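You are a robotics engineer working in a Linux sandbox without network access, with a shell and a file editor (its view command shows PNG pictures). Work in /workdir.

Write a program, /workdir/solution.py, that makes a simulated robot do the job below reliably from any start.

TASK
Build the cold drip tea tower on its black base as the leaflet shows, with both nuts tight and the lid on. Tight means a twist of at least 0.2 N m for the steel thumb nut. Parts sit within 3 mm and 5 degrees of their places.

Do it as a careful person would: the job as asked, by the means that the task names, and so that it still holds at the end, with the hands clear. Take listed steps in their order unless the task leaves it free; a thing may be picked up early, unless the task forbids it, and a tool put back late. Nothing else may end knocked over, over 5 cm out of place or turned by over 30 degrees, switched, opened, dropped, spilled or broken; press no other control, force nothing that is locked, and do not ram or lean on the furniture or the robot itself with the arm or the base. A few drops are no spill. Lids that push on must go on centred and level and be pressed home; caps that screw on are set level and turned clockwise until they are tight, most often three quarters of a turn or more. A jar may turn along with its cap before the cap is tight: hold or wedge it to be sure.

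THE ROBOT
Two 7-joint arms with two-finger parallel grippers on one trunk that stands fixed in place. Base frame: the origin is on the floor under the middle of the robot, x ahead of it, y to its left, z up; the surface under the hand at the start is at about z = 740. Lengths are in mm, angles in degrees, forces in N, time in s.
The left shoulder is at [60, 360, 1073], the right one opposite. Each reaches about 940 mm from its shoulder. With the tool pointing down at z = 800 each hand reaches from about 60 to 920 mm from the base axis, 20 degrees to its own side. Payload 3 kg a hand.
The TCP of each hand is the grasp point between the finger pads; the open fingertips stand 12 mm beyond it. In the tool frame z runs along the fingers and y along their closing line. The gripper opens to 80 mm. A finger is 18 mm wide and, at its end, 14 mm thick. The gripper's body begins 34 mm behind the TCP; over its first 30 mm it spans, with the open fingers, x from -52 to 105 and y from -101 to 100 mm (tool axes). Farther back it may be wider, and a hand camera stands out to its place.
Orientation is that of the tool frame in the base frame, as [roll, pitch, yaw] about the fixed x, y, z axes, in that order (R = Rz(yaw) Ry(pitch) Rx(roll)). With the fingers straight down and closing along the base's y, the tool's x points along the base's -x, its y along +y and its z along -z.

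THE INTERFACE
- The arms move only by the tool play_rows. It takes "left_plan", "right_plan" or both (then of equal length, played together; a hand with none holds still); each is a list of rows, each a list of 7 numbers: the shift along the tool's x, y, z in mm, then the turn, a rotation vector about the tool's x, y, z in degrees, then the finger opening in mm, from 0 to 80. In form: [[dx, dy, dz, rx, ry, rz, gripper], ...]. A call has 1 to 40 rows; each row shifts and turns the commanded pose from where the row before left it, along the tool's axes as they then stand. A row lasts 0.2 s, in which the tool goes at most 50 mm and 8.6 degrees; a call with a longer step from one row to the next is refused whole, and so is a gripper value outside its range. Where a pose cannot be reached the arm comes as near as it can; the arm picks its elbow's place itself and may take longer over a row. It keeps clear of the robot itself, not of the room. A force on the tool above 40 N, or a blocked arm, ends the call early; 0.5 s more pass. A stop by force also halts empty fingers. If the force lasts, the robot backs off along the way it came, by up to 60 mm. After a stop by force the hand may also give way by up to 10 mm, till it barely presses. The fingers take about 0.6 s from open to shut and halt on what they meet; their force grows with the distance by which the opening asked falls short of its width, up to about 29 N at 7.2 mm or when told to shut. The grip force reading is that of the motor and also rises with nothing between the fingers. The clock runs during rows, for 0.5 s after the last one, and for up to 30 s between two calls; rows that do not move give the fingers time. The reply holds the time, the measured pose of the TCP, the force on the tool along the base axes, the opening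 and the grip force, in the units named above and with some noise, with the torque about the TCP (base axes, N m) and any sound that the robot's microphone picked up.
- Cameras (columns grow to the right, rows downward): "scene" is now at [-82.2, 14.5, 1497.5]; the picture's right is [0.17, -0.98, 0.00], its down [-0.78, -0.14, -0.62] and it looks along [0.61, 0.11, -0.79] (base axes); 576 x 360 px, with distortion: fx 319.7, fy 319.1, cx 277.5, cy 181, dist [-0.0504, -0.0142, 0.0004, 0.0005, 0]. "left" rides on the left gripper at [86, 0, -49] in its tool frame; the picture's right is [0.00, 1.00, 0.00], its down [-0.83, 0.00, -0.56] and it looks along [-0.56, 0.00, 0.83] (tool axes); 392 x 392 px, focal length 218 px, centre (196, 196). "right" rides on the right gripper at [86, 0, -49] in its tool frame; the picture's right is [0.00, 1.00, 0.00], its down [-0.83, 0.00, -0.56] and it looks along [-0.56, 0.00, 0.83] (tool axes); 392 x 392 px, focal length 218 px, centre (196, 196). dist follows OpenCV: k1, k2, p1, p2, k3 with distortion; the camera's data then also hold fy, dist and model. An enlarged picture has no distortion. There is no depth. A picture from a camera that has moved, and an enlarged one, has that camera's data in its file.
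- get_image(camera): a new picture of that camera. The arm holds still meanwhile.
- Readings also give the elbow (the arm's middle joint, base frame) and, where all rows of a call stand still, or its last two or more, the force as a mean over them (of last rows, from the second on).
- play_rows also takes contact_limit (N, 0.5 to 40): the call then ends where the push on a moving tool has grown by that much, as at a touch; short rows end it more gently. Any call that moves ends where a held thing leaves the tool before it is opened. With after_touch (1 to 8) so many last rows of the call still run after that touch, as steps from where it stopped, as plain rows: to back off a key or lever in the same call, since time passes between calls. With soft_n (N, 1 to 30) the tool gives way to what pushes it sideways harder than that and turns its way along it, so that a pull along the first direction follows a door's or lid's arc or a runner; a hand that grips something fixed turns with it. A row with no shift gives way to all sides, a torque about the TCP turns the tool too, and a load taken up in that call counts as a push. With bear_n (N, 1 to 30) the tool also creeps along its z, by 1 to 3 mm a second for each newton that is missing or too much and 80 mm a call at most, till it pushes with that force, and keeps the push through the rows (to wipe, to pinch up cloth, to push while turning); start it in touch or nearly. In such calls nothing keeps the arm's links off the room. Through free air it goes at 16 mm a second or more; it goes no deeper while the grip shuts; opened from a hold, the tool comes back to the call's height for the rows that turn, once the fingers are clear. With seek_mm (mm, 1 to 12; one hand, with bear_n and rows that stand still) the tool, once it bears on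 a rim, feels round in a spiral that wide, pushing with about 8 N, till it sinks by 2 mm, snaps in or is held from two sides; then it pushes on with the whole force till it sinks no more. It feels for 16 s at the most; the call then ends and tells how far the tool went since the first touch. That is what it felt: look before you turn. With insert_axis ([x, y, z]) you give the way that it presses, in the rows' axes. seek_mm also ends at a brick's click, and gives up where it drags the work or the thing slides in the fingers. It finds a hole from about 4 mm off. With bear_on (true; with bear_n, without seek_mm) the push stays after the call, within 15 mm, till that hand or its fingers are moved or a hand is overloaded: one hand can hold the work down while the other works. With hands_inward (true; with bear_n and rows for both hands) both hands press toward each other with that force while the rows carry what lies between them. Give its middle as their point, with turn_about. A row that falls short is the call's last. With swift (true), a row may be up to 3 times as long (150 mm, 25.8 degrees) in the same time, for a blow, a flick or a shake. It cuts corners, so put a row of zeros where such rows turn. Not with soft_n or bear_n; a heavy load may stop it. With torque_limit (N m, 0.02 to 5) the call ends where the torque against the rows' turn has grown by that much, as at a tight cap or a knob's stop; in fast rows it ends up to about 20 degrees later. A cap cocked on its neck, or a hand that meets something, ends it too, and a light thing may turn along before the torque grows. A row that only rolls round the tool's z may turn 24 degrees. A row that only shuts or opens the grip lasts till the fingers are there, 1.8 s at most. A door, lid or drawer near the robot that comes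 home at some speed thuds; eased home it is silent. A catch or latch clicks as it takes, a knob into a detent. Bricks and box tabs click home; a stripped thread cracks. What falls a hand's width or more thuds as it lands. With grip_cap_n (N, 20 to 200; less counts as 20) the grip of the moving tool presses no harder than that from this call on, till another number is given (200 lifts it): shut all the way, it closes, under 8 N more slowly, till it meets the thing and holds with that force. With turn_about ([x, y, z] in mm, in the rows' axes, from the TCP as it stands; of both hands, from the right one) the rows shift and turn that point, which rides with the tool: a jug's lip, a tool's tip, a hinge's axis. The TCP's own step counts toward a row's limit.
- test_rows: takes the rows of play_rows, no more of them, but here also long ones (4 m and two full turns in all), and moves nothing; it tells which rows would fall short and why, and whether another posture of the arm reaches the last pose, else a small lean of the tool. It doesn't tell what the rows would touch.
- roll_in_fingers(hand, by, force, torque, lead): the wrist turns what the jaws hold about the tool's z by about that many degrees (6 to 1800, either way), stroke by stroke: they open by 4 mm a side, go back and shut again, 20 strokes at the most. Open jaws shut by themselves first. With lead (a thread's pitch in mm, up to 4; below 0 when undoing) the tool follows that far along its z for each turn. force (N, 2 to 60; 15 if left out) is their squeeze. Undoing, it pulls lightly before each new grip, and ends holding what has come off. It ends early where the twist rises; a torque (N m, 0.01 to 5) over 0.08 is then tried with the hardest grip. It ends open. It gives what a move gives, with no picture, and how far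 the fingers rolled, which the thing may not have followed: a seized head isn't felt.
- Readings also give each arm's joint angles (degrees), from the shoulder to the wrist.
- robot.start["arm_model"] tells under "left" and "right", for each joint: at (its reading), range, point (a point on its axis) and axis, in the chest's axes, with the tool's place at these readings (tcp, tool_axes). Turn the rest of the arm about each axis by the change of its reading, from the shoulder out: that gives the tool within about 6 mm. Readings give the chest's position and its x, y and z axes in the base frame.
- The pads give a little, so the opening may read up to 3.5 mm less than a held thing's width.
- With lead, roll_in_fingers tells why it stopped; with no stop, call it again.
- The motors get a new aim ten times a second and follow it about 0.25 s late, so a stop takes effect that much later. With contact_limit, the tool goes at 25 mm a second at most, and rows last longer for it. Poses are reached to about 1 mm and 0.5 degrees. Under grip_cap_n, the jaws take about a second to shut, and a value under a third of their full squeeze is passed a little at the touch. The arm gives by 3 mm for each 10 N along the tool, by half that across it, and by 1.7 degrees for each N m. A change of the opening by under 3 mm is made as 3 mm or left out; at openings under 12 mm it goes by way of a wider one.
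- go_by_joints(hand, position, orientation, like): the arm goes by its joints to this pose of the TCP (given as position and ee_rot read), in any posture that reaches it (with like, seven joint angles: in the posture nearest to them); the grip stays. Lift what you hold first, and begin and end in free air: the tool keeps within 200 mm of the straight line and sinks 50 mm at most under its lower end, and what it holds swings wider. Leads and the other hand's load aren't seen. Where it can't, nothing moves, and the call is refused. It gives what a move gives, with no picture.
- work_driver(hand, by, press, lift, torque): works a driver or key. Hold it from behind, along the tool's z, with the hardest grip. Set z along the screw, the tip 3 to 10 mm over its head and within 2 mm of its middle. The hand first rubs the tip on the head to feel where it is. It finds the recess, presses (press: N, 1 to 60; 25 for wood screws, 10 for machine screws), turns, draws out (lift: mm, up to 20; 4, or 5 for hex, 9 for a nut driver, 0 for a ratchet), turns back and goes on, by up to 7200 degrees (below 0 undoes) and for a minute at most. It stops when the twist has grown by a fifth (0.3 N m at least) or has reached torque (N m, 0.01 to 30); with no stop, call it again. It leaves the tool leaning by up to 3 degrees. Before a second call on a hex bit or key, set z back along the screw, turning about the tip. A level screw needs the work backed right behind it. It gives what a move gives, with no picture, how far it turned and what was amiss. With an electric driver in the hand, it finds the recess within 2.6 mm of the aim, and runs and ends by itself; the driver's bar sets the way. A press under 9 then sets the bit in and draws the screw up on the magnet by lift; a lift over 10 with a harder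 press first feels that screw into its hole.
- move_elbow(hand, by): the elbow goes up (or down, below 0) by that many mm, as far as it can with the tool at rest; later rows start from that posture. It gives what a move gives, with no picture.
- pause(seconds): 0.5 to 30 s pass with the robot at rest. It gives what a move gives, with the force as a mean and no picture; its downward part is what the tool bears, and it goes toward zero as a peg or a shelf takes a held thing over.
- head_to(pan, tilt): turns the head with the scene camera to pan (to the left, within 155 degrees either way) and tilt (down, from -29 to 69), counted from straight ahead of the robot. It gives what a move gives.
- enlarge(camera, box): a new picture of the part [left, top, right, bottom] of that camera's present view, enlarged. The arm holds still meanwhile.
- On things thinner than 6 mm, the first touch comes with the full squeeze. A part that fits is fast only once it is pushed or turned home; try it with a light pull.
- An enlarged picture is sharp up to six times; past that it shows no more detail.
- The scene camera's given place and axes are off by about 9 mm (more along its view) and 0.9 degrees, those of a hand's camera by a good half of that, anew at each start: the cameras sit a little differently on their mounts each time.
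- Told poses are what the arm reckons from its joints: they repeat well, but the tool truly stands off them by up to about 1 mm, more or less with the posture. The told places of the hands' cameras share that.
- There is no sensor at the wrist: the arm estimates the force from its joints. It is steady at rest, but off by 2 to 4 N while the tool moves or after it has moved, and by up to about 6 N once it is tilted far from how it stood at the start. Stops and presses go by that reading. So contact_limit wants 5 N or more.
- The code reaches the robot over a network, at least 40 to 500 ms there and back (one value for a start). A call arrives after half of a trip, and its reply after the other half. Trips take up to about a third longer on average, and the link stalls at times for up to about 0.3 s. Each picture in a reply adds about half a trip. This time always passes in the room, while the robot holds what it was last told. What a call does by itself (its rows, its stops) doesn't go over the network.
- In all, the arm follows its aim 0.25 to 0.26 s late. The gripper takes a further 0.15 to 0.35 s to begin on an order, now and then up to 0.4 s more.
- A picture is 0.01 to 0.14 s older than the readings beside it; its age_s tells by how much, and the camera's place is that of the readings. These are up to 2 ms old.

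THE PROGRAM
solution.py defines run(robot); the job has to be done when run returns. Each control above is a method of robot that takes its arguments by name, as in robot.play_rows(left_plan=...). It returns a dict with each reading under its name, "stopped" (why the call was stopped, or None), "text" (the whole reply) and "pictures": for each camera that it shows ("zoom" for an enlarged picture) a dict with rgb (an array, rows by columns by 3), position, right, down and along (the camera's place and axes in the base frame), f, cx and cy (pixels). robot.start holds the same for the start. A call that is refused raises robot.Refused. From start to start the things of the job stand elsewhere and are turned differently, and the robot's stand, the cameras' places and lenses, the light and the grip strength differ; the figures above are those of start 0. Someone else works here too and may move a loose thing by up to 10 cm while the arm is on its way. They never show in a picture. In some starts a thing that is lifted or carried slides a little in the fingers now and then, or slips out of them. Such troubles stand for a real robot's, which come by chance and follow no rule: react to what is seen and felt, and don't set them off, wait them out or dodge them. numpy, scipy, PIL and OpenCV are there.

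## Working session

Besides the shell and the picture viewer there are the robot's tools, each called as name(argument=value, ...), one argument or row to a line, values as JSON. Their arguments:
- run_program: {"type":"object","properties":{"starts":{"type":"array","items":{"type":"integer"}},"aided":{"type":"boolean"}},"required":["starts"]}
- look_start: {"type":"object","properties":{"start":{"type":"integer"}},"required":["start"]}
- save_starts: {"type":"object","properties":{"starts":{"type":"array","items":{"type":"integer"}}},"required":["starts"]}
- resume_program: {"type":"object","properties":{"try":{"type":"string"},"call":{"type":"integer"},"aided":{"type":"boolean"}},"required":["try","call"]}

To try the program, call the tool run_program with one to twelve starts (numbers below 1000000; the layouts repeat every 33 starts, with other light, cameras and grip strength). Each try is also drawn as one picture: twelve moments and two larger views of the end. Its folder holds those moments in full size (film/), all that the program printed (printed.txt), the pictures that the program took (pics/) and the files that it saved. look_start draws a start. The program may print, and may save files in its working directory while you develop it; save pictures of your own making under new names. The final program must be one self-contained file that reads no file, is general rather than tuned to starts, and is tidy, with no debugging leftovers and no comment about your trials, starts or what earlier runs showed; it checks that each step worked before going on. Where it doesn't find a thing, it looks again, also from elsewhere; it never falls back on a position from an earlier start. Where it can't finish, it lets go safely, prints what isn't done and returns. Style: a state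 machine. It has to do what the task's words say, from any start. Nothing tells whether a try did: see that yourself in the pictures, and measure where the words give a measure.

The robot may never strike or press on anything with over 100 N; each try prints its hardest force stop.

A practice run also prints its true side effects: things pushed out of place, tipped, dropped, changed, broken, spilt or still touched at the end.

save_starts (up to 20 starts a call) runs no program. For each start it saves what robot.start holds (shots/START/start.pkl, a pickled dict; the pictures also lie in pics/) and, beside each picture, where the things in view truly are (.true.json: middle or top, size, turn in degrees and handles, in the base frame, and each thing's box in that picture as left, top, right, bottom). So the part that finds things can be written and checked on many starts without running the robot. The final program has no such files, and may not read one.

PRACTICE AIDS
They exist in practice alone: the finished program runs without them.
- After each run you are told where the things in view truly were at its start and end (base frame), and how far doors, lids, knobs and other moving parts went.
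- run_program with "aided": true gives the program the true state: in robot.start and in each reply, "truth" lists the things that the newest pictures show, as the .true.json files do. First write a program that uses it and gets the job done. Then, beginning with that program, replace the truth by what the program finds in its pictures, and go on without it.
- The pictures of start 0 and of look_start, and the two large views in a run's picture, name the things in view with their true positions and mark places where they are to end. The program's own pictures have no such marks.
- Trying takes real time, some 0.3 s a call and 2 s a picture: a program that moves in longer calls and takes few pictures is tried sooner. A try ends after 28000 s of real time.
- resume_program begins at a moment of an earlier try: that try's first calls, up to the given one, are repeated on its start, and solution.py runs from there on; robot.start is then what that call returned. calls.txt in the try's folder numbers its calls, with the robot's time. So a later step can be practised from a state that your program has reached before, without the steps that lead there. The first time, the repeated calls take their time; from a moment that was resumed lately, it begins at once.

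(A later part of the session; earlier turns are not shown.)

```bash
cd /workdir && cat src/d_*.py src/e_*.py
```

```text
# ---------------------------------------------------------------------------------------------
# The arms
# ---------------------------------------------------------------------------------------------

CAMERA_MOUNT = frame((86.0, 0.0, -49.2), yaw=90.0, roll=-34.17)
CAMERA_FOCAL, CAMERA_SIZE = 218.3, 392
ELBOW_STRAIGHT = 27.0
TOUCH = 6.0


class Chain:
    """An arm's joints: which poses it reaches, and where its links then are."""

    def __init__(self, start, side):
        model = start["arm_model"][side]
        chest = pose_of(start["chest position"], np.transpose(start["chest axes"]))
        self.points = apply(chest, model["point"])
        self.axes = unit(np.array(model["axis"]) @ chest[:3, :3].T)
        self.tool = chest @ pose_of(model["tcp"], np.transpose(model["tool_axes"]))
        self.at, self.limits = np.array(model["at"]), np.array(model["range"], float)
        self.limits[3, 0] = ELBOW_STRAIGHT + 3
        self.shoulder, self.sense = self.points[0], np.sign(self.axes[0, 2])
        self.middle_twist = -self.sense * self.limits[6].mean()

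    def forward(self, joints):
        """The tool's poses, and each joint's point and axis."""
        turn, shift = np.tile(np.eye(3), (len(joints), 1, 1)), np.zeros((len(joints), 3))
        points, axes = [], []
        for point, axis, angle in zip(self.points, self.axes, (joints - self.at).T):
            points.append(turn @ point + shift)
            axes.append(turn @ axis)
            turn = turn @ rotation(angle[:, None] * axis)
            shift = points[-1] - turn @ point
        return pose_of(shift, turn) @ self.tool, np.stack(points, 1), np.stack(axes, 1)

    def coordinates(self, poses):
        """Tool poses as bearing, radius and height from the shoulder, wrist twist and two leans."""
        offset = poses[:, :3, 3] - self.shoulder
        azimuth = np.degrees(np.arctan2(offset[:, 1], offset[:, 0]))
        turn = poses[:, :3, :3] @ POINTING_DOWN[:3, :3].T
        leans = unit(np.cross(turn[:, 2], UP)) * np.degrees(np.arccos(np.clip(turn[:, 2, 2:], -1, 1)))
        level = turn @ rotation(-leans)
        yaw = np.degrees(np.arctan2(level[:, 1, 0], level[:, 0, 0]))
        twist = self.middle_twist + wrapped(yaw - azimuth - self.middle_twist)
        return np.column_stack([azimuth, length(offset[:, :2]), poses[:, 2, 3], twist, leans[:, :2]])

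    def poses(self, coordinates):
        azimuth, radius, z, twist, lean_x, lean_y = np.transpose(coordinates)
        x = self.shoulder[0] + radius * np.cos(np.radians(azimuth))
        y = self.shoulder[1] + radius * np.sin(np.radians(azimuth))
        turn = rotation((azimuth + twist)[:, None] * UP) @ rotation(np.column_stack([lean_x, lean_y, 0 * z]))
        return pose_of(np.column_stack([x, y, z]), turn @ POINTING_DOWN[:3, :3])

    def solve(self, poses):
        """Joint angles with the elbow up, and how far they are from their limits (below 0: beyond)."""
        coordinates, free = self.coordinates(poses), [0, 1, 3, 4, 5, 6]
        joints = np.tile([0.0, 10.0, 0.0, 110.0, 0.0, 60.0, 0.0], (len(poses), 1))
        joints[:, 0], joints[:, 6] = self.sense * coordinates[:, 0], -self.sense * coordinates[:, 3]
        for _ in range(16):
            tools, points, axes = self.forward(joints)
            turn = rotation_vector(poses[:, :3, :3] @ tools[:, :3, :3].transpose(0, 2, 1))
            error = np.hstack([poses[:, :3, 3] - tools[:, :3, 3], 200 * np.radians(turn)])
            change = np.concatenate([np.cross(axes, tools[:, None, :3, 3] - points), 200 * axes], 2)[:, free]
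            step = np.linalg.solve(change @ change.transpose(0, 2, 1) + 20 * np.eye(6), change @ error[..., None])
            step = np.degrees(step[..., 0])
            joints[:, free] += step / np.maximum(1, abs(step).max(1, keepdims=True) / 25)
            joints[:, 3] = np.maximum(joints[:, 3], ELBOW_STRAIGHT + 2)
        ease = np.minimum(joints - self.limits[:, 0], self.limits[:, 1] - joints).min(1)
        return joints, np.where(length(error) < 1, ease, -length(error))

    def spheres(self, joints):
        """Spheres (x, y, z, radius) that cover the arm from its elbow to its wrist."""
        tools, points, axes = self.forward(joints)
        elbow, wrist, inwards = points[:, 3], points[:, 4], self.sense * axes[:, 5]
        forearm = unit(axes[:, 4] * np.sign(((elbow - wrist) * axes[:, 4]).sum(1, keepdims=True)))
        # Each is given by how far it lies back along the forearm and aside of it, and by its radius.
        balls = [(wrist + back * forearm + aside * inwards, radius) for back, aside, radius in (
            (0, -8, 50), (0, 25, 50), (0, 60, 51), (0, 92, 50), (45, 92, 48), (90, 85, 46), (135, 70, 48),
            (175, 40, 58), (215, 15, 62), (255, 0, 62), (300, 0, 62), (345, 0, 62))]
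        balls += [(elbow, 85)] + [(tools[:, :3, 3] - back * tools[:, :3, 2], 48) for back in (180, 210, 245)]
        balls.append(((balls[0][0] + balls[-2][0]) / 2, 48))
        return np.stack([np.column_stack([centre, np.full(len(centre), radius)]) for centre, radius in balls], 1)


def between(chain, corners, pace=40.0, turn_pace=8.0):
    """Tool poses, one for each row, that lead through the corners and slow down at each."""
    path = []
    for start, end in zip(corners, corners[1:]):
        change = end - start
        way = length(np.array([np.radians(change[0]) * max(start[1], end[1]), change[1], change[2]]))
        turn = abs(change[0] + change[3]) + length(change[4:])
        count = int(1.5 * max(way / pace, turn / turn_pace)) + 1
        time = np.arange(1, count + 1)[:, None] / count
        path.append(start + time ** 2 * (3 - 2 * time) * change)
    return chain.poses(np.vstack(path))


class Arm:
    """One arm with its gripper and its camera."""

    def __init__(self, robot, side):
        self.robot, self.side = robot, side
        self.chain, self.camera = Chain(robot.start, side), Camera()
        self.read(robot.start)
        self.aim = self.pose        # the commanded pose, from which rows are counted
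        self.opening = 80.0         # the commanded opening
        self.load = None            # the held body, in the tool's frame
        self.load_width = 0.0

    def read(self, reply):
        self.reply = reply
        self.pose = frame(reply[self.side + "_position"], *reply[self.side + "_ee_rot"][::-1])
        self.width = reply[self.side + "_gripper_width"]
        self.joints = np.array(reply[self.side + "_joint angles"])

    def call(self, control, **arguments):
        """Runs a control that moves this arm by itself."""
        self.read(getattr(self.robot, control)(hand=self.side, **arguments))
        self.aim = self.pose

    def play(self, poses, **options):
        """Plays a row for each pose, and tells whether all of them ran."""
        for first in range(0, len(poses), 40):
            rows = []
            for pose in poses[first:first + 40]:
                step, self.aim = inverse(self.aim) @ pose, pose
                rows.append([float(value) for value in (*step[:3, 3], *rotation_vector(step[:3, :3]), self.opening)])
            self.read(self.robot.play_rows(**{self.side + "_plan": rows}, **options))
            distance, angle = apart(self.aim, self.pose)
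            if self.reply["stopped"] or distance > 3 or angle > 1:
                self.aim = self.pose
            if self.load and self.width < self.load_width - 4:
                raise Trouble("the part has left the fingers")
            if self.reply["stopped"] or distance > 15 or angle > 5:
                return False
        return True

    def follow(self, corners, pace=40.0, **options):
        """Goes through the corners, given in the chain's coordinates, and comes to rest."""
        path = between(self.chain, [self.chain.coordinates(self.aim[None])[0], *corners], pace)
        if not self.play([*path, path[-1]], **options):
            raise Trouble(f"the {self.side} arm was stopped on its way ({self.reply['stopped'] or 'out of reach'})")

    def go(self, goal, pace=40.0, **options):
        self.follow(self.chain.coordinates(goal[None]), pace, **options)

    def steer(self, goal, point=(0, 0, 0), tolerance=0.4, tries=4):
        """Corrects the pose in small steps till a point that rides on the tool is where it belongs."""
        for attempt in range(tries):
            error = apply(goal, point) - apply(self.pose, point)
            turn = rotation_vector(goal[:3, :3] @ self.pose[:3, :3].T)
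            if length(error * [1, 1, 0.3]) < tolerance and length(turn) < 1.1 * tolerance:
                break
            gain = 0.9 if attempt == 0 and length(error) > 1.5 else 0.6
            axes = rotation(gain * turn * (length(turn) > 0.5 * tolerance)) @ self.aim[:3, :3]
            self.go(pose_of(apply(self.aim, point) + gain * error - axes @ point, axes), 4.0, contact_limit=TOUCH)

    def lower(self, stretches, limit=TOUCH):
        """Goes down by stretches of (way, way in a row), and tells whether it touched something."""
        steps = [way / np.ceil(way / pace) for way, pace in stretches if way > 0
                 for _ in range(int(np.ceil(way / pace)))]
        return not self.play(shifted(self.aim, -np.cumsum(steps)[:, None] * UP), contact_limit=limit)

    def rise(self, way, pace=25.0):
        self.go(shifted(self.aim, way * UP), pace)

    def set_fingers(self, opening):
        self.opening = float(np.clip(opening, 0, 80))
        self.play([self.aim])

    def take(self, body, width):
        """Shuts the fingers on a body of that width, and tells whether they hold it."""
        self.set_fingers(width - 12)
        if -5 < self.width - width < 3:
            self.load, self.load_width = Body(body.shape, inverse(self.pose) @ body.pose), self.width
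        return self.load is not None

    def let_go(self, opening):
        self.load = None
        self.set_fingers(opening)

    def look(self, points=None, box=None):
        """A picture, enlarged to a box or so that the given points just fit into it."""
        if points is not None:
            local = apply(inverse(self.pose @ CAMERA_MOUNT @ self.camera.mount), points)
            pixels = np.clip(CAMERA_SIZE / 2 + CAMERA_FOCAL * local[:, :2] / np.maximum(local[:, 2:], 1), 0, CAMERA_SIZE)
            side = int(np.clip(1.1 * np.ptp(pixels, axis=0).max() + 8, 66, CAMERA_SIZE))
            corner = np.clip((pixels.min(0) + pixels.max(0) - side) / 2, 0, CAMERA_SIZE - side).astype(int)
            box = [*corner, *(corner + side)] if side < 0.9 * CAMERA_SIZE else None
        if box is None:
            picture = self.robot.get_image(camera=self.side)["pictures"][self.side]
        else:
            picture = self.robot.enlarge(camera=self.side, box=[int(edge) for edge in box])["pictures"]["zoom"]
        view, expected = View(picture, self.camera), self.pose @ CAMERA_MOUNT
        self.camera.offsets.append(np.r_[view.told[:3, 3] - expected[:3, 3],
                                         rotation_vector(view.told[:3, :3] @ expected[:3, :3].T)])
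        view.place()
        view.tool = view.nominal @ inverse(CAMERA_MOUNT)
        view.riders = [Body(shape, inverse(CAMERA_MOUNT)) for shape in (HOUSING, finger_shape(round(self.width)))]
        return view

    def spheres(self):
        """The arm and its hand, as an obstacle to the other arm."""
        column = grid(self.chain.shoulder[:1], self.chain.shoulder[1:2], self.chain.shoulder[2] - np.arange(0, 350, 70), [100])
        return np.vstack([self.chain.spheres(self.joints[None])[0], cloud_of([Body(PALM, self.pose)]), column])

    def room(self, poses, cloud, opening, load=None):
        """For each tool pose, the least gap to the cloud and the table, and the joints' ease."""
        joints, ease = self.chain.solve(poses)
        gaps = np.full(len(poses), 60.0)
        fingers = finger_shape(round(opening))
        for index, (pose, balls) in enumerate(zip(poses, self.chain.spheres(joints))):
            if ease[index] < 0:
                continue
            local = apply(inverse(pose), cloud[:, :3])
            near = length(local - [0, 0, -50]) < 220 + cloud[:, 3]
            high = cloud[cloud[:, 2] + cloud[:, 3] > balls[:, 2].min() - 120]
            found = [apply(pose, PALM.corners)[:, 2] - TABLE,
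                     PALM.distance(local[near]) - cloud[near, 3], fingers.distance(local[near]) - cloud[near, 3],
                     length(high[:, None, :3] - balls[:, :3]) - high[:, 3:] - balls[:, 3]]
            if apply(pose, fingers.corners)[:, 2].min() < TABLE + 1:
                found.append(np.zeros(1))
            if load:
                found += [load.shape.distance(apply(inverse(load.pose), local[near])) - cloud[near, 3],
                          apply(pose @ load.pose, load.shape.corners)[:, 2] - TABLE]
            gaps[index] = min(values.min(initial=60) for values in found)
        return gaps, ease

    def route(self, goal, cloud, floor):
        """The corners of the lowest way to the goal that is in reach and has room all along."""
        start, end = self.chain.coordinates(np.array([self.aim, goal]))
        ends = self.room(np.array([self.aim, goal]), cloud, self.width, self.load)[0]
        enough, best, most = min(22.0, ends.min() - 1), None, min(3.0, ends.min() - 1)
        lowest = max(start[2], end[2], floor)
        for height, inwards in itertools.product(lowest + np.array([0, 40, 80, 130, 190, 260]), (900, 740, 620)):
            corners = [start, end]
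            for corner, index in ((start, 1), (end, -1)):
                corners.insert(index, np.r_[corner[0], np.clip(corner[1], 330, inwards), height, corner[3:]])
            gaps, ease = self.room(between(self.chain, corners, 30.0, 10.0), cloud, self.width, self.load)
            if ease.min() >= 0 and gaps.min() >= enough:
                return corners[1:]
            if ease.min() >= 0 and gaps.min() > most:
                best, most = corners[1:], gaps.min()
        if best is None:
            raise Trouble(f"the {self.side} arm has no free way")
        return best

    def travel(self, goal, cloud, floor=0.0):
        self.follow(self.route(goal, cloud, floor))
        if apart(self.pose, goal)[0] > 3:
            self.go(goal)
# ---------------------------------------------------------------------------------------------
# The things on the table
# ---------------------------------------------------------------------------------------------

# A part goes into its support at x along it.  Its foot meets the support at the height "entry"
# and comes to rest at the height "seat", both counted from the support's foot.
Step = namedtuple("Step", "part support x entry seat")
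NUT_SEAT = UPPER_SHOULDER + SHELF_THICKNESS
STEPS = (
    Step("flask", "base", 0.0, RING_TOP, PLATE_TOP),
    Step("dark shelf", "base", 0.0, UPPER_SHOULDER, LOWER_SHOULDER),
    Step("green glass", "dark shelf", 0.0, SHELF_THICKNESS, SHELF_THICKNESS - SPIGOT),
    Step("sieve", "green glass", 0.0, GREEN_HEIGHT, GREEN_FLOOR),
    Step("pale shelf", "base", 0.0, POST_TOP, UPPER_SHOULDER),
    Step("first nut", "base", -POST_X, POST_TOP, NUT_SEAT),
    Step("second nut", "base", POST_X, POST_TOP, NUT_SEAT),
    Step("blue glass", "pale shelf", 0.0, SHELF_THICKNESS, SHELF_THICKNESS - SPIGOT),
    Step("lid", "blue glass", 0.0, BLUE_HEIGHT, BLUE_HEIGHT - LID_PLUG),
)
# The plainest parts are looked for first, so that the others cannot be mistaken for them.
SEARCH_ORDER = ("blue glass", "green glass", "flask", "pale shelf", "dark shelf", "lid", "sieve",
                "first nut", "second nut")
WORK_AREA = ((170, -520), (1040, 560))


class Scene:
    """Where the things are thought to be."""

    def __init__(self):
        self.places = {}            # the pose of each thing that has been found and is not held
        self.built = []             # the parts that are in the tower
        self.table = None           # the outline of the table top

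    def body(self, name):
        return Body(SHAPES[name], self.places[name])

    def bodies(self, *left_out):
        return [self.body(name) for name in self.places if name not in left_out]

    def tower(self):
        return [self.body(name) for name in ["base", *self.built]]

    def tower_top(self):
        return max(apply(pose, shape.corners)[:, 2].max() for shape, pose in self.tower())

    def seat(self, step, height=None):
        return self.places[step.support] @ frame((step.x, 0, step.seat if height is None else height))

    def put(self, name, pose):
        """Notes a thing's pose; the whole tower goes along with any of its parts."""
        if name == "base" or name in self.built:
            if SHAPES[name].symmetry == 180:
                change = pose @ inverse(self.places.get(name, pose))
            else:
                change = frame(pose[:3, 3] - self.places[name][:3, 3])
            change = frame((*change[:2, 3], 0), bearing(change[:3, 0]))
            for member in {"base", *self.built} & set(self.places):
                self.places[member] = change @ self.places[member]
        self.places[name] = pose

    def find_table(self, views):
        chart = Chart(views, self.bodies(), cell=8.0)
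        seen = cv2.morphologyEx(np.uint8(chart.layer("table", 0) > 0.5), cv2.MORPH_OPEN, np.ones((5, 5)))
        self.table = cv2.convexHull(np.float32([*chart.cells[seen > 0], *(body.pose[:2, 3] for body in self.bodies())]))

    def on_table(self, point, margin):
        return cv2.pointPolygonTest(self.table, (float(point[0]), float(point[1])), True) > margin

    def find_leaflet(self, views):
        others = self.bodies("leaflet")
        for rough in Chart(views, others, cell=4.0).candidates(SHAPES["leaflet"], 1):
            fit = measure(views, Body(SHAPES["leaflet"], rough.pose), others, reach=45.0, turn=7.0)
            if rough.quality > 0.4:
                self.places["leaflet"] = fit.pose
        return "leaflet" in self.places

    def find(self, name, views, around=None, reach=150.0):
        """Looks for a thing that stands on the table, everywhere or around a point."""
        shape, others = SHAPES[name], self.bodies(name)
        low, high = WORK_AREA if around is None else (around[:2] - reach - 120, around[:2] + reach + 120)
        allowed = None if around is None else lambda cells: length(cells - around[:2]) < reach
        best, most = None, 0.0
        for rough in Chart(views, others, low, high).candidates(shape, 5, allowed):
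            fit = measure(views, Body(shape, rough.pose), others, reach=9.0)
            if fit.quality + 0.2 * rough.quality > 0.5 and fit.quality + rough.quality > most:
                best, most = fit.pose, fit.quality + rough.quality
        if best is not None:
            self.put(name, best)
        return best is not None

    def confirm(self, name, views, reach=6.0, held=()):
        """Measures a thing where it is thought to be, and tells whether it is there."""
        others = self.bodies(name) + list(held)
        fit = measure(views, self.body(name), others, reach, turn=min(6.0, reach))
        there = fit.quality + 0.2 * colour_match(views, Body(SHAPES[name], fit.pose), others) > 0.55
        if there:
            self.put(name, fit.pose)
        return there

    def review(self, views):
        """Forgets the loose parts that the pictures do not show in their places."""
        for name in SEARCH_ORDER:
            if name in self.places and name not in self.built and not self.confirm(name, views):
                del self.places[name]

    def adjust(self, name, views, held):
        """Corrects a thing's pose by what little of it the pictures show."""
        body = self.body(name)
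        slack = resting_slack(*body, side=0.8, height=0.2, turn=0.15)
        fit = refine(views, body, self.bodies(name) + held, slack, (1.6, 1.1, 0.7))
        if fit.quality > 0.4:
            self.put(name, fit.pose)


# ---------------------------------------------------------------------------------------------
# Grips
# ---------------------------------------------------------------------------------------------

# pose is the tool's in the part's frame.  Only a grip of cost 0 can put the part into the tower.
Grip = namedtuple("Grip", "pose width opening cost")
Pick = namedtuple("Pick", "arm grip pose merit")


def round_grips(height, slanted_height, width, opening):
    grips = [Grip(tool_pose((0, 0, height), 0), width, opening, 0)]
    for tilt in (-15, 15, -30, 30, -45, 45):
        grips.append(Grip(tool_pose((0, 0, slanted_height), 0, tilt), width, opening, abs(tilt) / 6))
    return grips + [Grip(tool_pose((6, 0, slanted_height), 0, -48), width, opening, 14)]


def shelf_grips(hole):
    """With one finger in the middle hole the hand passes the posts; other grips reach farther."""
    inner = np.sqrt(hole ** 2 - 9 ** 2)
    grips = [Grip(tool_pose((0, side * (29 + inner) / 2, 14.5), 0), 29 - inner, 43 - inner, 0) for side in (-1, 1)]
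    for x, tilt in itertools.product((0, -30, 30, -60, 60), (0, -18, 18, -33, 33)):
        grips.append(Grip(tool_pose((x, 0, 17), 0, tilt), 58, 80, 1 + abs(tilt) / 6 + abs(x) / 15))
    for tilt in (0, -12, 12, -22, 22):
        inner = np.sqrt(hole ** 2 - (9 + abs(tilt) / 14) ** 2)
        grips.append(Grip(tool_pose(((82 + inner) / 2, -tilt / 12, 16.5), 90, tilt), 82 - inner, 80, 8 + abs(tilt) / 3))
    return grips


GRIPS = {
    "flask": round_grips(48, 46, 56, 76),
    "dark shelf": shelf_grips(19),
    "green glass": round_grips(64, 64, 52, 76),
    "sieve": round_grips(60, 53, 14, 40),
    "pale shelf": shelf_grips(16),
    "first nut": round_grips(16, 17, 25, 48),
    "second nut": round_grips(16, 17, 25, 48),
    "blue glass": round_grips(80, 82, 58, 80),
    "lid": round_grips(28, 29, 18, 44),
}
HOVER = 90.0
# The wrist's twist, the hand's height, and the direction in which the camera then sees the base.
BASE_VIEWS = ((0, 1130, 0, 0), (-70, 1070, 0.5, -0.3), (-30, 1070, -0.5, -0.3), (30, 1050, 0, -0.45),
              (90, 1070, 0.5, -0.3), (125, 1070, -0.5, -0.3))


def spins(shape):
    """The turns about its own axis that leave a part alike."""
    angles = np.arange(0, 360, shape.symmetry or 10)
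    first = 15 if shape.symmetry == 30 else 0       # a nut is taken by its flats
    return pose_of(np.zeros((len(angles), 3)), rotation((angles + first)[:, None] * UP))


def best_pose(arm, poses, cloud, opening, lift):
    """Of some tool poses that are come at from above, the one with most room, and its merit."""
    heights = np.linspace(0, lift, int(lift / 35) + 2)[:, None] * UP
    gaps, ease = arm.room(shifted(poses[:, None], heights).reshape(-1, 4, 4), cloud, opening)
    gaps, ease = (values.reshape(len(poses), -1).min(1) for values in (gaps, ease))
    merit = 12 * np.log(np.clip(gaps, 1, 40) / 3) + 6 * np.log(np.clip(ease + 1, 1, 40))
    merit[(gaps < 2.5) | (ease < 0)] = -np.inf
    return poses[merit.argmax()], merit.max()


class Planner:
    """Chooses hands, grips and places."""

    def __init__(self, scene, arms):
        self.scene, self.arms = scene, arms

    def cloud(self, arm, *left_out):
        """What that arm has to keep clear of."""
        return np.vstack([cloud_of(self.scene.bodies(*left_out))]
                         + [other.spheres() for other in self.arms if other is not arm])

    def views_of_base(self, arm):
        """Tool poses that show the base from several sides and distances."""
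        middle, found = self.scene.places["base"][:3, 3] + 105 * UP, []
        outwards = bearing(middle - arm.chain.shoulder)
        for twist, height, aside, down in BASE_VIEWS:
            poses = []
            for share, tilt in itertools.product((1.0, 0.75, 0.5), (0, 10, 20)):
                pose = tool_pose((0, 0, height), outwards + share * twist * arm.chain.sense, tilt)
                camera = pose @ CAMERA_MOUNT
                ray = camera[:3, :3] @ [aside * arm.chain.sense, down, 1]
                poses.append(shifted(pose, middle - camera[:3, 3] - ray * (middle[2] - camera[2, 3]) / ray[2]))
            found += [pose for pose, ease in zip(poses, arm.chain.solve(np.array(poses))[1]) if ease > 8][:1]
        return found

    def seating(self, arm, step, grip_pose, opening):
        """The best tool pose that seats the part held so, and its merit."""
        seat = self.scene.seat(step)
        poses = seat @ spins(SHAPES[step.part]) @ grip_pose
        lift = self.scene.tower_top() + 30 - seat[2, 3]
        return best_pose(arm, poses, self.cloud(arm, step.part, *{step.support} & {"green glass"}), opening, lift)

    def picks(self, name, pose, choices):
        """The ways to take the part at that pose with these pairs of arm and grip, best first."""
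        clouds, found = {arm: self.cloud(arm, name) for arm in self.arms}, []
        for arm, grip in choices:
            tool, merit = best_pose(arm, pose @ spins(SHAPES[name]) @ grip.pose, clouds[arm], grip.opening, HOVER)
            if np.isfinite(merit):
                found.append(Pick(arm, grip, tool, merit - grip.cost))
        return sorted(found, key=lambda pick: -pick.merit)

    def seaters(self, step):
        """The pairs of arm and grip that can seat the part, each with its merit."""
        merits = [(arm, grip, self.seating(arm, step, grip.pose, grip.width + 6)[1])
                  for arm in self.arms for grip in GRIPS[step.part] if not grip.cost]
        return [entry for entry in merits if np.isfinite(entry[2])]

    def direct_pick(self, step, pose, seaters):
        picks = [pick._replace(merit=pick.merit + merit) for arm, grip, merit in seaters
                 for pick in self.picks(step.part, pose, [(arm, grip)])]
        return max(picks, key=lambda pick: pick.merit, default=None)

    def spots(self, name):
        """Poses at which the part could stand on the table with room around it, nearest first."""
        shape, cloud = SHAPES[name], cloud_of(self.scene.bodies(name))
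        yaws = np.arange(0, 180, 30) if shape.symmetry == 180 else [0]
        level = np.column_stack([cloud[:, :2], np.full(len(cloud), TABLE + 5)])
        start = self.scene.places.get(name, self.scene.places["base"])[:3, 3]
        found = []
        for x, y, yaw in grid(np.arange(280, 820, 35), np.arange(-420, 420, 35), yaws):
            pose = frame((x, y, TABLE), yaw)
            room = length(level - pose[:3, 3]).min() - length(shape.corners[:, :2]).max()
            if shape.symmetry == 180 and -55 < room < 70:
                room = shape.distance(apply(inverse(pose), level)).min()
            if room > 25 and self.scene.on_table((x, y), 75):
                found.append((length(pose[:3, 3] - start) / 10 - min(room, 70), pose))
        return [pose for _, pose in sorted(found, key=lambda entry: entry[0])]

    def relay(self, step, arm, grip_pose, opening, seaters):
        """The tool pose that sets the part down where it can then be taken for the tower."""
        cloud, best, most, good = self.cloud(arm, step.part), None, -np.inf, 0
        for spot in self.spots(step.part)[:120]:
            tool, merit = best_pose(arm, spot @ spins(SHAPES[step.part]) @ grip_pose, cloud, opening, HOVER)
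            onward = self.direct_pick(step, spot, seaters) if np.isfinite(merit) else None
            if onward:
                good += 1
                if merit + onward.merit - good / 2 > most:
                    best, most = tool, merit + onward.merit - good / 2
            if good == 12:
                break
        return best

    def choose(self, step):
        """How to take the part, and whether it has to be set down on the way."""
        pose, seaters = self.scene.places[step.part], self.seaters(step)
        if not seaters:
            raise Trouble("neither hand has room to put it into the tower")
        direct = self.direct_pick(step, pose, seaters)
        if direct:
            return direct, False
        for pick in self.picks(step.part, pose, itertools.product(self.arms, GRIPS[step.part]))[:6]:
            if self.relay(step, pick.arm, pick.grip.pose, pick.grip.opening, seaters) is not None:
                return pick, True
        raise Trouble("neither hand can get at it")
```

```bash
cd /workdir && cat src/f_*.py
```

```text
# ---------------------------------------------------------------------------------------------
# The job
# ---------------------------------------------------------------------------------------------

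class State(enum.Enum):
    PARK = "park"
    FIND_BASE = "find_base"
    CALIBRATE = "calibrate"
    SURVEY = "survey"
    CHOOSE = "choose"
    APPROACH = "approach"
    GRASP = "grasp"
    SET_DOWN = "set_down"
    CARRY = "carry"
    INSERT = "insert"
    TIGHTEN = "tighten"
    RELEASE = "release"
    CHECK = "check"
    RECOVER = "recover"
    FINISH = "finish"
    DONE = "done"


SAFE_HEIGHT = 1045.0        # the fingertips pass over the posts and the leaflet
CARRY_HEIGHT = 110.0        # a part's foot passes over the loose parts
GAP = 7.0                   # between a part and its support, for the last look
NUDGES = [(0, 0), (0, 0)] + [(r * np.cos(a), r * np.sin(a)) for r, n in ((0.9, 5), (1.8, 8))
                             for a in np.arange(n) * 4 * np.pi / (n + 1 - n % 2)]
QUARTERS = [(x, y, x + 200, y + 200) for x in (0, 192) for y in (0, 192)]
# Where a hand looks at the table from: x, y outwards on its own side, z, yaw inwards, tilt.
VIEWPOINTS = ((470, 220, 1230, 0, -15), (680, 150, 1120, 0, -15), (380, 330, 1120, 60, -5),
              (640, 300, 1120, 110, -5), (420, 60, 1130, -50, -10))


class Builder:
    """The state machine: each state is a method that returns the next state."""

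    def __init__(self, robot):
        self.robot, self.scene = robot, Scene()
        self.arms = [Arm(robot, "left"), Arm(robot, "right")]
        self.planner = Planner(self.scene, self.arms)
        self.steps = list(STEPS)    # those still to do
        self.troubles = Counter()
        self.arm = self.pick = self.relay = self.spin = None

    def run(self):
        state = State.PARK
        while state is not State.DONE:
            try:
                state = getattr(self, state.value)()
            except (Trouble, self.robot.Refused) as trouble:
                state = self.after(trouble, state)

    @property
    def step(self):
        return self.steps[0]

    def after(self, trouble, state):
        """The state that follows a trouble."""
        print(f"{self.step.part}, {state.value}: {trouble}")
        self.troubles[self.step.part] += 1
        if self.troubles[self.step.part] > 2 or state is State.FINISH:
            return State.FINISH if state is not State.FINISH else State.DONE
        return state if state in (State.PARK, State.FIND_BASE, State.CALIBRATE) else State.RECOVER

    # ----- moving and looking

    def travel(self, arm, goal, floor=0.0):
        for other in self.arms:
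            if other is not arm:
                self.stow(other)
        arm.travel(goal, self.planner.cloud(arm), floor)

    def stow(self, arm):
        home = tool_pose((330, 520 * np.sign(arm.chain.shoulder[1]), 1150), 0)
        if apart(arm.pose, home)[0] > 10:
            arm.travel(home, self.planner.cloud(arm), SAFE_HEIGHT)

    def held(self, view):
        return [Body(self.arm.load.shape, view.tool @ self.arm.load.pose)] if self.arm.load else []

    def look_at(self, *bodies):
        return self.arm.look(np.vstack([apply(body.pose, body.shape.corners) for body in bodies]))

    def measure_load(self, view):
        """Finds out how the part sits in the fingers."""
        fit = measure_held(view, self.arm.load)
        if fit.quality < 0.4:
            raise Trouble("the part is not seen in the fingers")
        self.arm.load = Body(self.arm.load.shape, fit.pose)

    def locate(self, name, view, reach=12.0):
        """Measures a thing in the picture; if it has been moved, looks around for it."""
        if not (self.scene.confirm(name, [view], reach, self.held(view))
                or self.scene.find(name, [view], self.scene.places[name][:3, 3])):
            raise Trouble(f"the {name} is not where it was")

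    def over_seat(self, height):
        """The tool pose that holds the part's foot at this height over its support's."""
        return self.scene.seat(self.step, height) @ self.spin @ inverse(self.arm.load.pose)

    def foot_height(self):
        return (inverse(self.scene.places[self.step.support]) @ self.arm.pose @ self.arm.load.pose)[2, 3]

    # ----- getting ready

    def park(self):
        for arm in self.arms:
            arm.rise(max(0.0, SAFE_HEIGHT + 20 - arm.pose[2, 3]))
        for arm in self.arms:
            self.stow(arm)
        return State.FIND_BASE

    def find_base(self):
        camera = Camera()
        for pan, tilt in ((0, 50), (20, 45), (-20, 55)):
            self.robot.head_to(pan=pan, tilt=tilt)
            view = View(self.robot.get_image(camera="scene")["pictures"]["scene"], camera)
            for fit in Chart([view], [], cell=4.0).candidates(SHAPES["base"], 1):
                if fit.quality > 0.5:
                    self.scene.places["base"] = fit.pose
                    return State.CALIBRATE
        raise Trouble("the base is not seen")

    def calibrate(self):
        """Each hand's camera finds its own mount from pictures of the base."""
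        for arm in self.arms:
            sightings, base = [], self.scene.places["base"]
            for pose in self.planner.views_of_base(arm):
                self.travel(arm, pose, SAFE_HEIGHT)
                if not sightings:
                    chart = Chart([arm.look()], [], base[:2, 3] - 280, base[:2, 3] + 280)
                    base = next((fit.pose for fit in chart.candidates(SHAPES["base"], 1)), base)
                fit, sighting = sight_base(arm.look(apply(base, ROUGH_BASE.corners * 1.15)), base, 25.0)
                if fit.quality > 0.6:
                    sightings.append(sighting)
                    base, miss = calibrate(arm.camera, sightings, base)
                    self.scene.places["base"] = base
            if len(sightings) < 4 or miss > 1.0:
                raise Trouble(f"the {arm.side} camera's pictures of the base do not agree")
        return State.SURVEY

    def survey(self):
        """Looks over the table, from one place after another, till every thing is found."""
        views = []
        for number, (x, y, z, yaw, tilt) in enumerate(VIEWPOINTS):
            for arm in self.arms[::-1]:
                side = np.sign(arm.chain.shoulder[1])
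                self.travel(arm, tool_pose((x, side * y, z), -side * yaw, tilt), SAFE_HEIGHT)
                views += [arm.look(box=box) for box in QUARTERS]
            if number == 0:
                self.scene.review(views)
            if "leaflet" not in self.scene.places:
                self.scene.find_leaflet(views)
            for name in SEARCH_ORDER:
                if name not in self.scene.places:
                    self.scene.find(name, views)
            self.scene.find_table(views)
            if len(self.scene.places) == len(SHAPES):
                break
        for name in ("leaflet", self.step.part):
            if name not in self.scene.places:
                raise Trouble(f"the {name} is not seen")
        return State.CHOOSE

    # ----- taking a part

    def choose(self):
        if self.step.part not in self.scene.places:
            return State.SURVEY
        self.pick, self.relay = self.planner.choose(self.step)
        self.arm = self.pick.arm
        return State.APPROACH

    def approach(self):
        """Comes over the part and looks whether it is still there."""
        name, arm = self.step.part, self.arm
        planned = self.scene.places[name]
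        arm.set_fingers(self.pick.grip.opening)
        self.travel(arm, shifted(self.pick.pose, HOVER * UP), TABLE + CARRY_HEIGHT + 12)
        self.locate(name, arm.look())
        distance, angle = apart(planned, self.scene.places[name])
        if distance > 10 or angle > 8 and SHAPES[name].symmetry == 180:
            return State.CHOOSE
        self.pick = self.pick._replace(pose=self.scene.places[name] @ inverse(planned) @ self.pick.pose)
        return State.GRASP

    def grasp(self):
        name, arm, goal = self.step.part, self.arm, self.pick.pose
        arm.go(shifted(goal, HOVER * UP))
        if arm.lower([(HOVER - 35, 5.0)]):
            raise Trouble("the hand met something over the part")
        for height in (35.0, 0.0):
            planned = self.scene.places[name]
            if not self.scene.confirm(name, [self.look_at(self.scene.body(name))], 4.0):
                raise Trouble("the part is not under the fingers")
            goal = self.scene.places[name] @ inverse(planned) @ goal
            arm.steer(shifted(goal, height * UP), tolerance=0.7, tries=2)
            if height and arm.lower([(arm.pose[2, 3] - goal[2, 3], 2.5)]):
                raise Trouble("the fingers met something beside the part")
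        if not arm.take(self.scene.body(name), self.pick.grip.width):
            raise Trouble("the fingers shut on nothing")
        del self.scene.places[name]
        arm.rise(HOVER)
        return State.SET_DOWN if self.relay else State.CARRY

    def set_down(self):
        """Puts the part on a free spot from which it can be taken for the tower."""
        name, arm = self.step.part, self.arm
        self.measure_load(self.look_at(Body(arm.load.shape, arm.pose @ arm.load.pose)))
        goal = self.planner.relay(self.step, arm, inverse(arm.load.pose), self.pick.grip.opening,
                                  self.planner.seaters(self.step))
        if goal is None:
            raise Trouble("there is no free spot for the part")
        self.travel(arm, shifted(goal, HOVER * UP), goal[2, 3] + CARRY_HEIGHT)
        spot = goal @ arm.load.pose
        self.measure_load(arm.look())
        arm.go(shifted(spot @ inverse(arm.load.pose), HOVER * UP))
        arm.lower([(HOVER - 6, 5.0), (10, 1.0)])
        pose = arm.pose @ arm.load.pose
        if abs(pose[2, 3] - TABLE) > 5:
            raise Trouble("the part met something over the table")
        arm.let_go(self.pick.grip.opening)
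        self.scene.put(name, frame((*pose[:2, 3], TABLE), bearing(pose[:3, 0])))
        arm.rise(HOVER)
        self.locate(name, arm.look())
        return State.CHOOSE

    # ----- putting it into the tower

    def carry(self):
        """Brings the part over the tower and measures both."""
        step, arm = self.step, self.arm
        seated, merit = self.planner.seating(arm, step, inverse(arm.load.pose), self.pick.grip.width + 6)
        if not np.isfinite(merit):
            return State.SET_DOWN
        self.spin = inverse(self.scene.seat(step)) @ seated @ arm.load.pose
        over = self.over_seat(self.scene.tower_top() + 25 - self.scene.places[step.support][2, 3])
        # A shelf is held aside, as it would hide the posts.
        aside = 3.5 * over[:3, 1] * arm.load.pose[1, 3] * (arm.load.shape.symmetry == 180)
        self.travel(arm, shifted(over, aside))
        view = arm.look()
        self.measure_load(view)
        self.locate(step.support, view)
        return State.INSERT

    def insert(self):
        """Lowers the part into its place; where it catches, looks again and feels around."""
        step, arm = self.step, self.arm
        shelf = arm.load.shape.symmetry == 180
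        high = max(step.entry + GAP, self.scene.tower_top() + 12 - self.scene.places[step.support][2, 3])
        arm.go(self.over_seat(high), 15.0)
        if arm.lower([(self.foot_height() - step.entry - GAP, 4.0)]):
            raise Trouble("the part met something over its place")
        for number, nudge in enumerate(NUDGES):
            if number < 2:
                self.aim_at_seat(shelf)
            arm.steer(shifted(self.over_seat(step.entry + (GAP - 4 if number else GAP - 3)), (*nudge, 0)),
                      arm.load.pose[:3, 3])
            if self.sink():
                return State.TIGHTEN if "nut" in step.part else State.RELEASE
            arm.rise(step.entry + (GAP if number == 0 else 3) - self.foot_height(), 6.0)
        raise Trouble("the part does not go in")

    def aim_at_seat(self, shelf):
        step, arm = self.step, self.arm
        load = Body(arm.load.shape, arm.pose @ arm.load.pose)
        view = self.look_at(load) if shelf else arm.look(np.vstack([
            apply(load.pose, load.shape.corners * [1.3, 1.3, 0.8]),
            apply(self.scene.seat(step, step.entry), load.shape.corners * [1.3, 1.3, 0] - 8 * UP)]))
        self.measure_load(view)
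        if not shelf:
            self.scene.adjust(step.support, [view], self.held(view))

    def sink(self):
        """Lowers the part till it touches, and tells whether it is in."""
        step, arm = self.step, self.arm
        height, depth = self.foot_height(), step.entry - step.seat
        short = 4.0 if step.part == "sieve" else -3.0
        if "nut" in step.part:
            arm.lower([(height - step.seat, 0.7)])
            return self.foot_height() < step.entry - 1.2
        arm.lower([(height - step.entry + 3, 0.8), (depth - 3 - max(short, 3), 3.0), (max(short, 3) - short, 0.7)])
        return self.foot_height() < step.seat + max(short, 0) + 2.0

    def tighten(self):
        arm = self.arm
        arm.load = None
        for _ in range(5):
            arm.call("roll_in_fingers", by=1800, force=15, torque=0.35, lead=1.25)
            if arm.reply["stopped"]:
                break
        arm.opening = arm.width
        return State.RELEASE

    def release(self):
        step, arm = self.step, self.arm
        if step.part == "lid":
            arm.lower([(3.0, 0.4)], limit=10.0)
        arm.let_go(self.pick.grip.width + (6 if step.part != "sieve" else 16))
        self.scene.places[step.part] = self.scene.seat(step) @ self.spin
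        self.scene.built.append(step.part)
        arm.rise(max(45.0, self.scene.tower_top() + 35 - arm.pose[2, 3]), 15.0)
        return State.CHECK

    def check(self):
        step = self.step
        seated = self.scene.body(step.part)
        fit = measure([self.look_at(seated)], seated, self.scene.bodies(step.part), 3.0, 2.0, height=3.0)
        if fit.quality < 0.4 or apart(fit.pose, seated.pose)[0] > 3:
            raise Trouble("the part is not seen in its place")
        self.scene.places[step.part] = pose_of((*fit.pose[:2, 3], seated.pose[2, 3]), fit.pose[:3, :3])
        print(f"The {step.part} is in place.")
        del self.steps[0]
        return State.CHOOSE if self.steps else State.FINISH

    # ----- after a trouble, and at the end

    def recover(self):
        """Backs off; a part that is still held is tried again, else the table is looked over anew."""
        arm, name = self.arm, self.step.part
        if arm is None:
            return State.SURVEY
        if arm.load and arm.width < arm.load_width - 4:
            arm.load = None
        if arm.load:
            arm.rise(max(20.0, self.scene.tower_top() + 25 - (arm.pose @ arm.load.pose)[2, 3]), 10.0)
            return State.SET_DOWN if self.relay else State.CARRY
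        arm.set_fingers(max(arm.opening, self.pick.grip.width + 6))
        arm.rise(HOVER, 15.0)
        if name in self.scene.built:
            self.scene.built.remove(name)
        self.scene.places.pop(name, None)
        return State.SURVEY

    def finish(self):
        for arm in self.arms:
            arm.let_go(min(80, arm.width + 8))
            arm.rise(max(0.0, SAFE_HEIGHT + 60 - arm.pose[2, 3]))
            self.stow(arm)
        print("Not done: " + ", ".join(step.part for step in self.steps) if self.steps else "The tower is built.")
        return State.DONE


def run(robot):
    Builder(robot).run()
## Measured geometry (mm, z from part foot; table z=740 in all starts)
base: plate 180x120x24; ring ro34 ri29 top z=32(31.5); posts at +-64: r9 to z104, r7 to z196, r4 to 224 (thread 210-222, tip flat r3)
dark shelf 164x58x14 centre hole r19, post holes r8; pale: centre r16, post holes r4.75; nut 12-gon R13 z4..16, collar r8, hole r4.25
blue: spigot r15 z0..~22, body r29/26 to 92; green: spigot r18 z0..~23, body r26/23 to 76; flask r28 to z46, cone to r18 at 60, neck to 66 (inner 15)
sieve disc r22 z0..4, stem r3, knob r7 z40..58 (top flat r5); lid plug r25 z0..7, disc r29.5 z7..11, knob r9 to 32 (flat r7)
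Hand cam mount error up to 10mm/1deg -> self-calibrate on base (dev/ba.py prototype; residual ~0.2mm). Picture's told pose differs from tool reading*nominal mount by a
 per-hand const base-frame offset (~1mm, 0.15deg); tool reading is the truer one. enlarge: cx continuous coords (pixel centre +0.5). get_image/enlarge return no readings.
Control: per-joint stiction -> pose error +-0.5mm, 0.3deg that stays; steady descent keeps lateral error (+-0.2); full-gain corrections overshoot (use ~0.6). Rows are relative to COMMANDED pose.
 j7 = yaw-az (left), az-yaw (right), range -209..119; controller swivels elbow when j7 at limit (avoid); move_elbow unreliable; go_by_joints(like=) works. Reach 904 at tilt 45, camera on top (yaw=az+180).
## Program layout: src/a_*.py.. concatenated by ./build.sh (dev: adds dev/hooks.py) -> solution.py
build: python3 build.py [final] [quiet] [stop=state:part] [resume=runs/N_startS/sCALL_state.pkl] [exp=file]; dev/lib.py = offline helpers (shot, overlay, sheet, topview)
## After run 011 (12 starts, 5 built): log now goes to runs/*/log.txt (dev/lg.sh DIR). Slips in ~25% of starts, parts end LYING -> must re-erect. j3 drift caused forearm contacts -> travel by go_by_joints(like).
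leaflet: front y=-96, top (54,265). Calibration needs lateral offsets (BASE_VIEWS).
```

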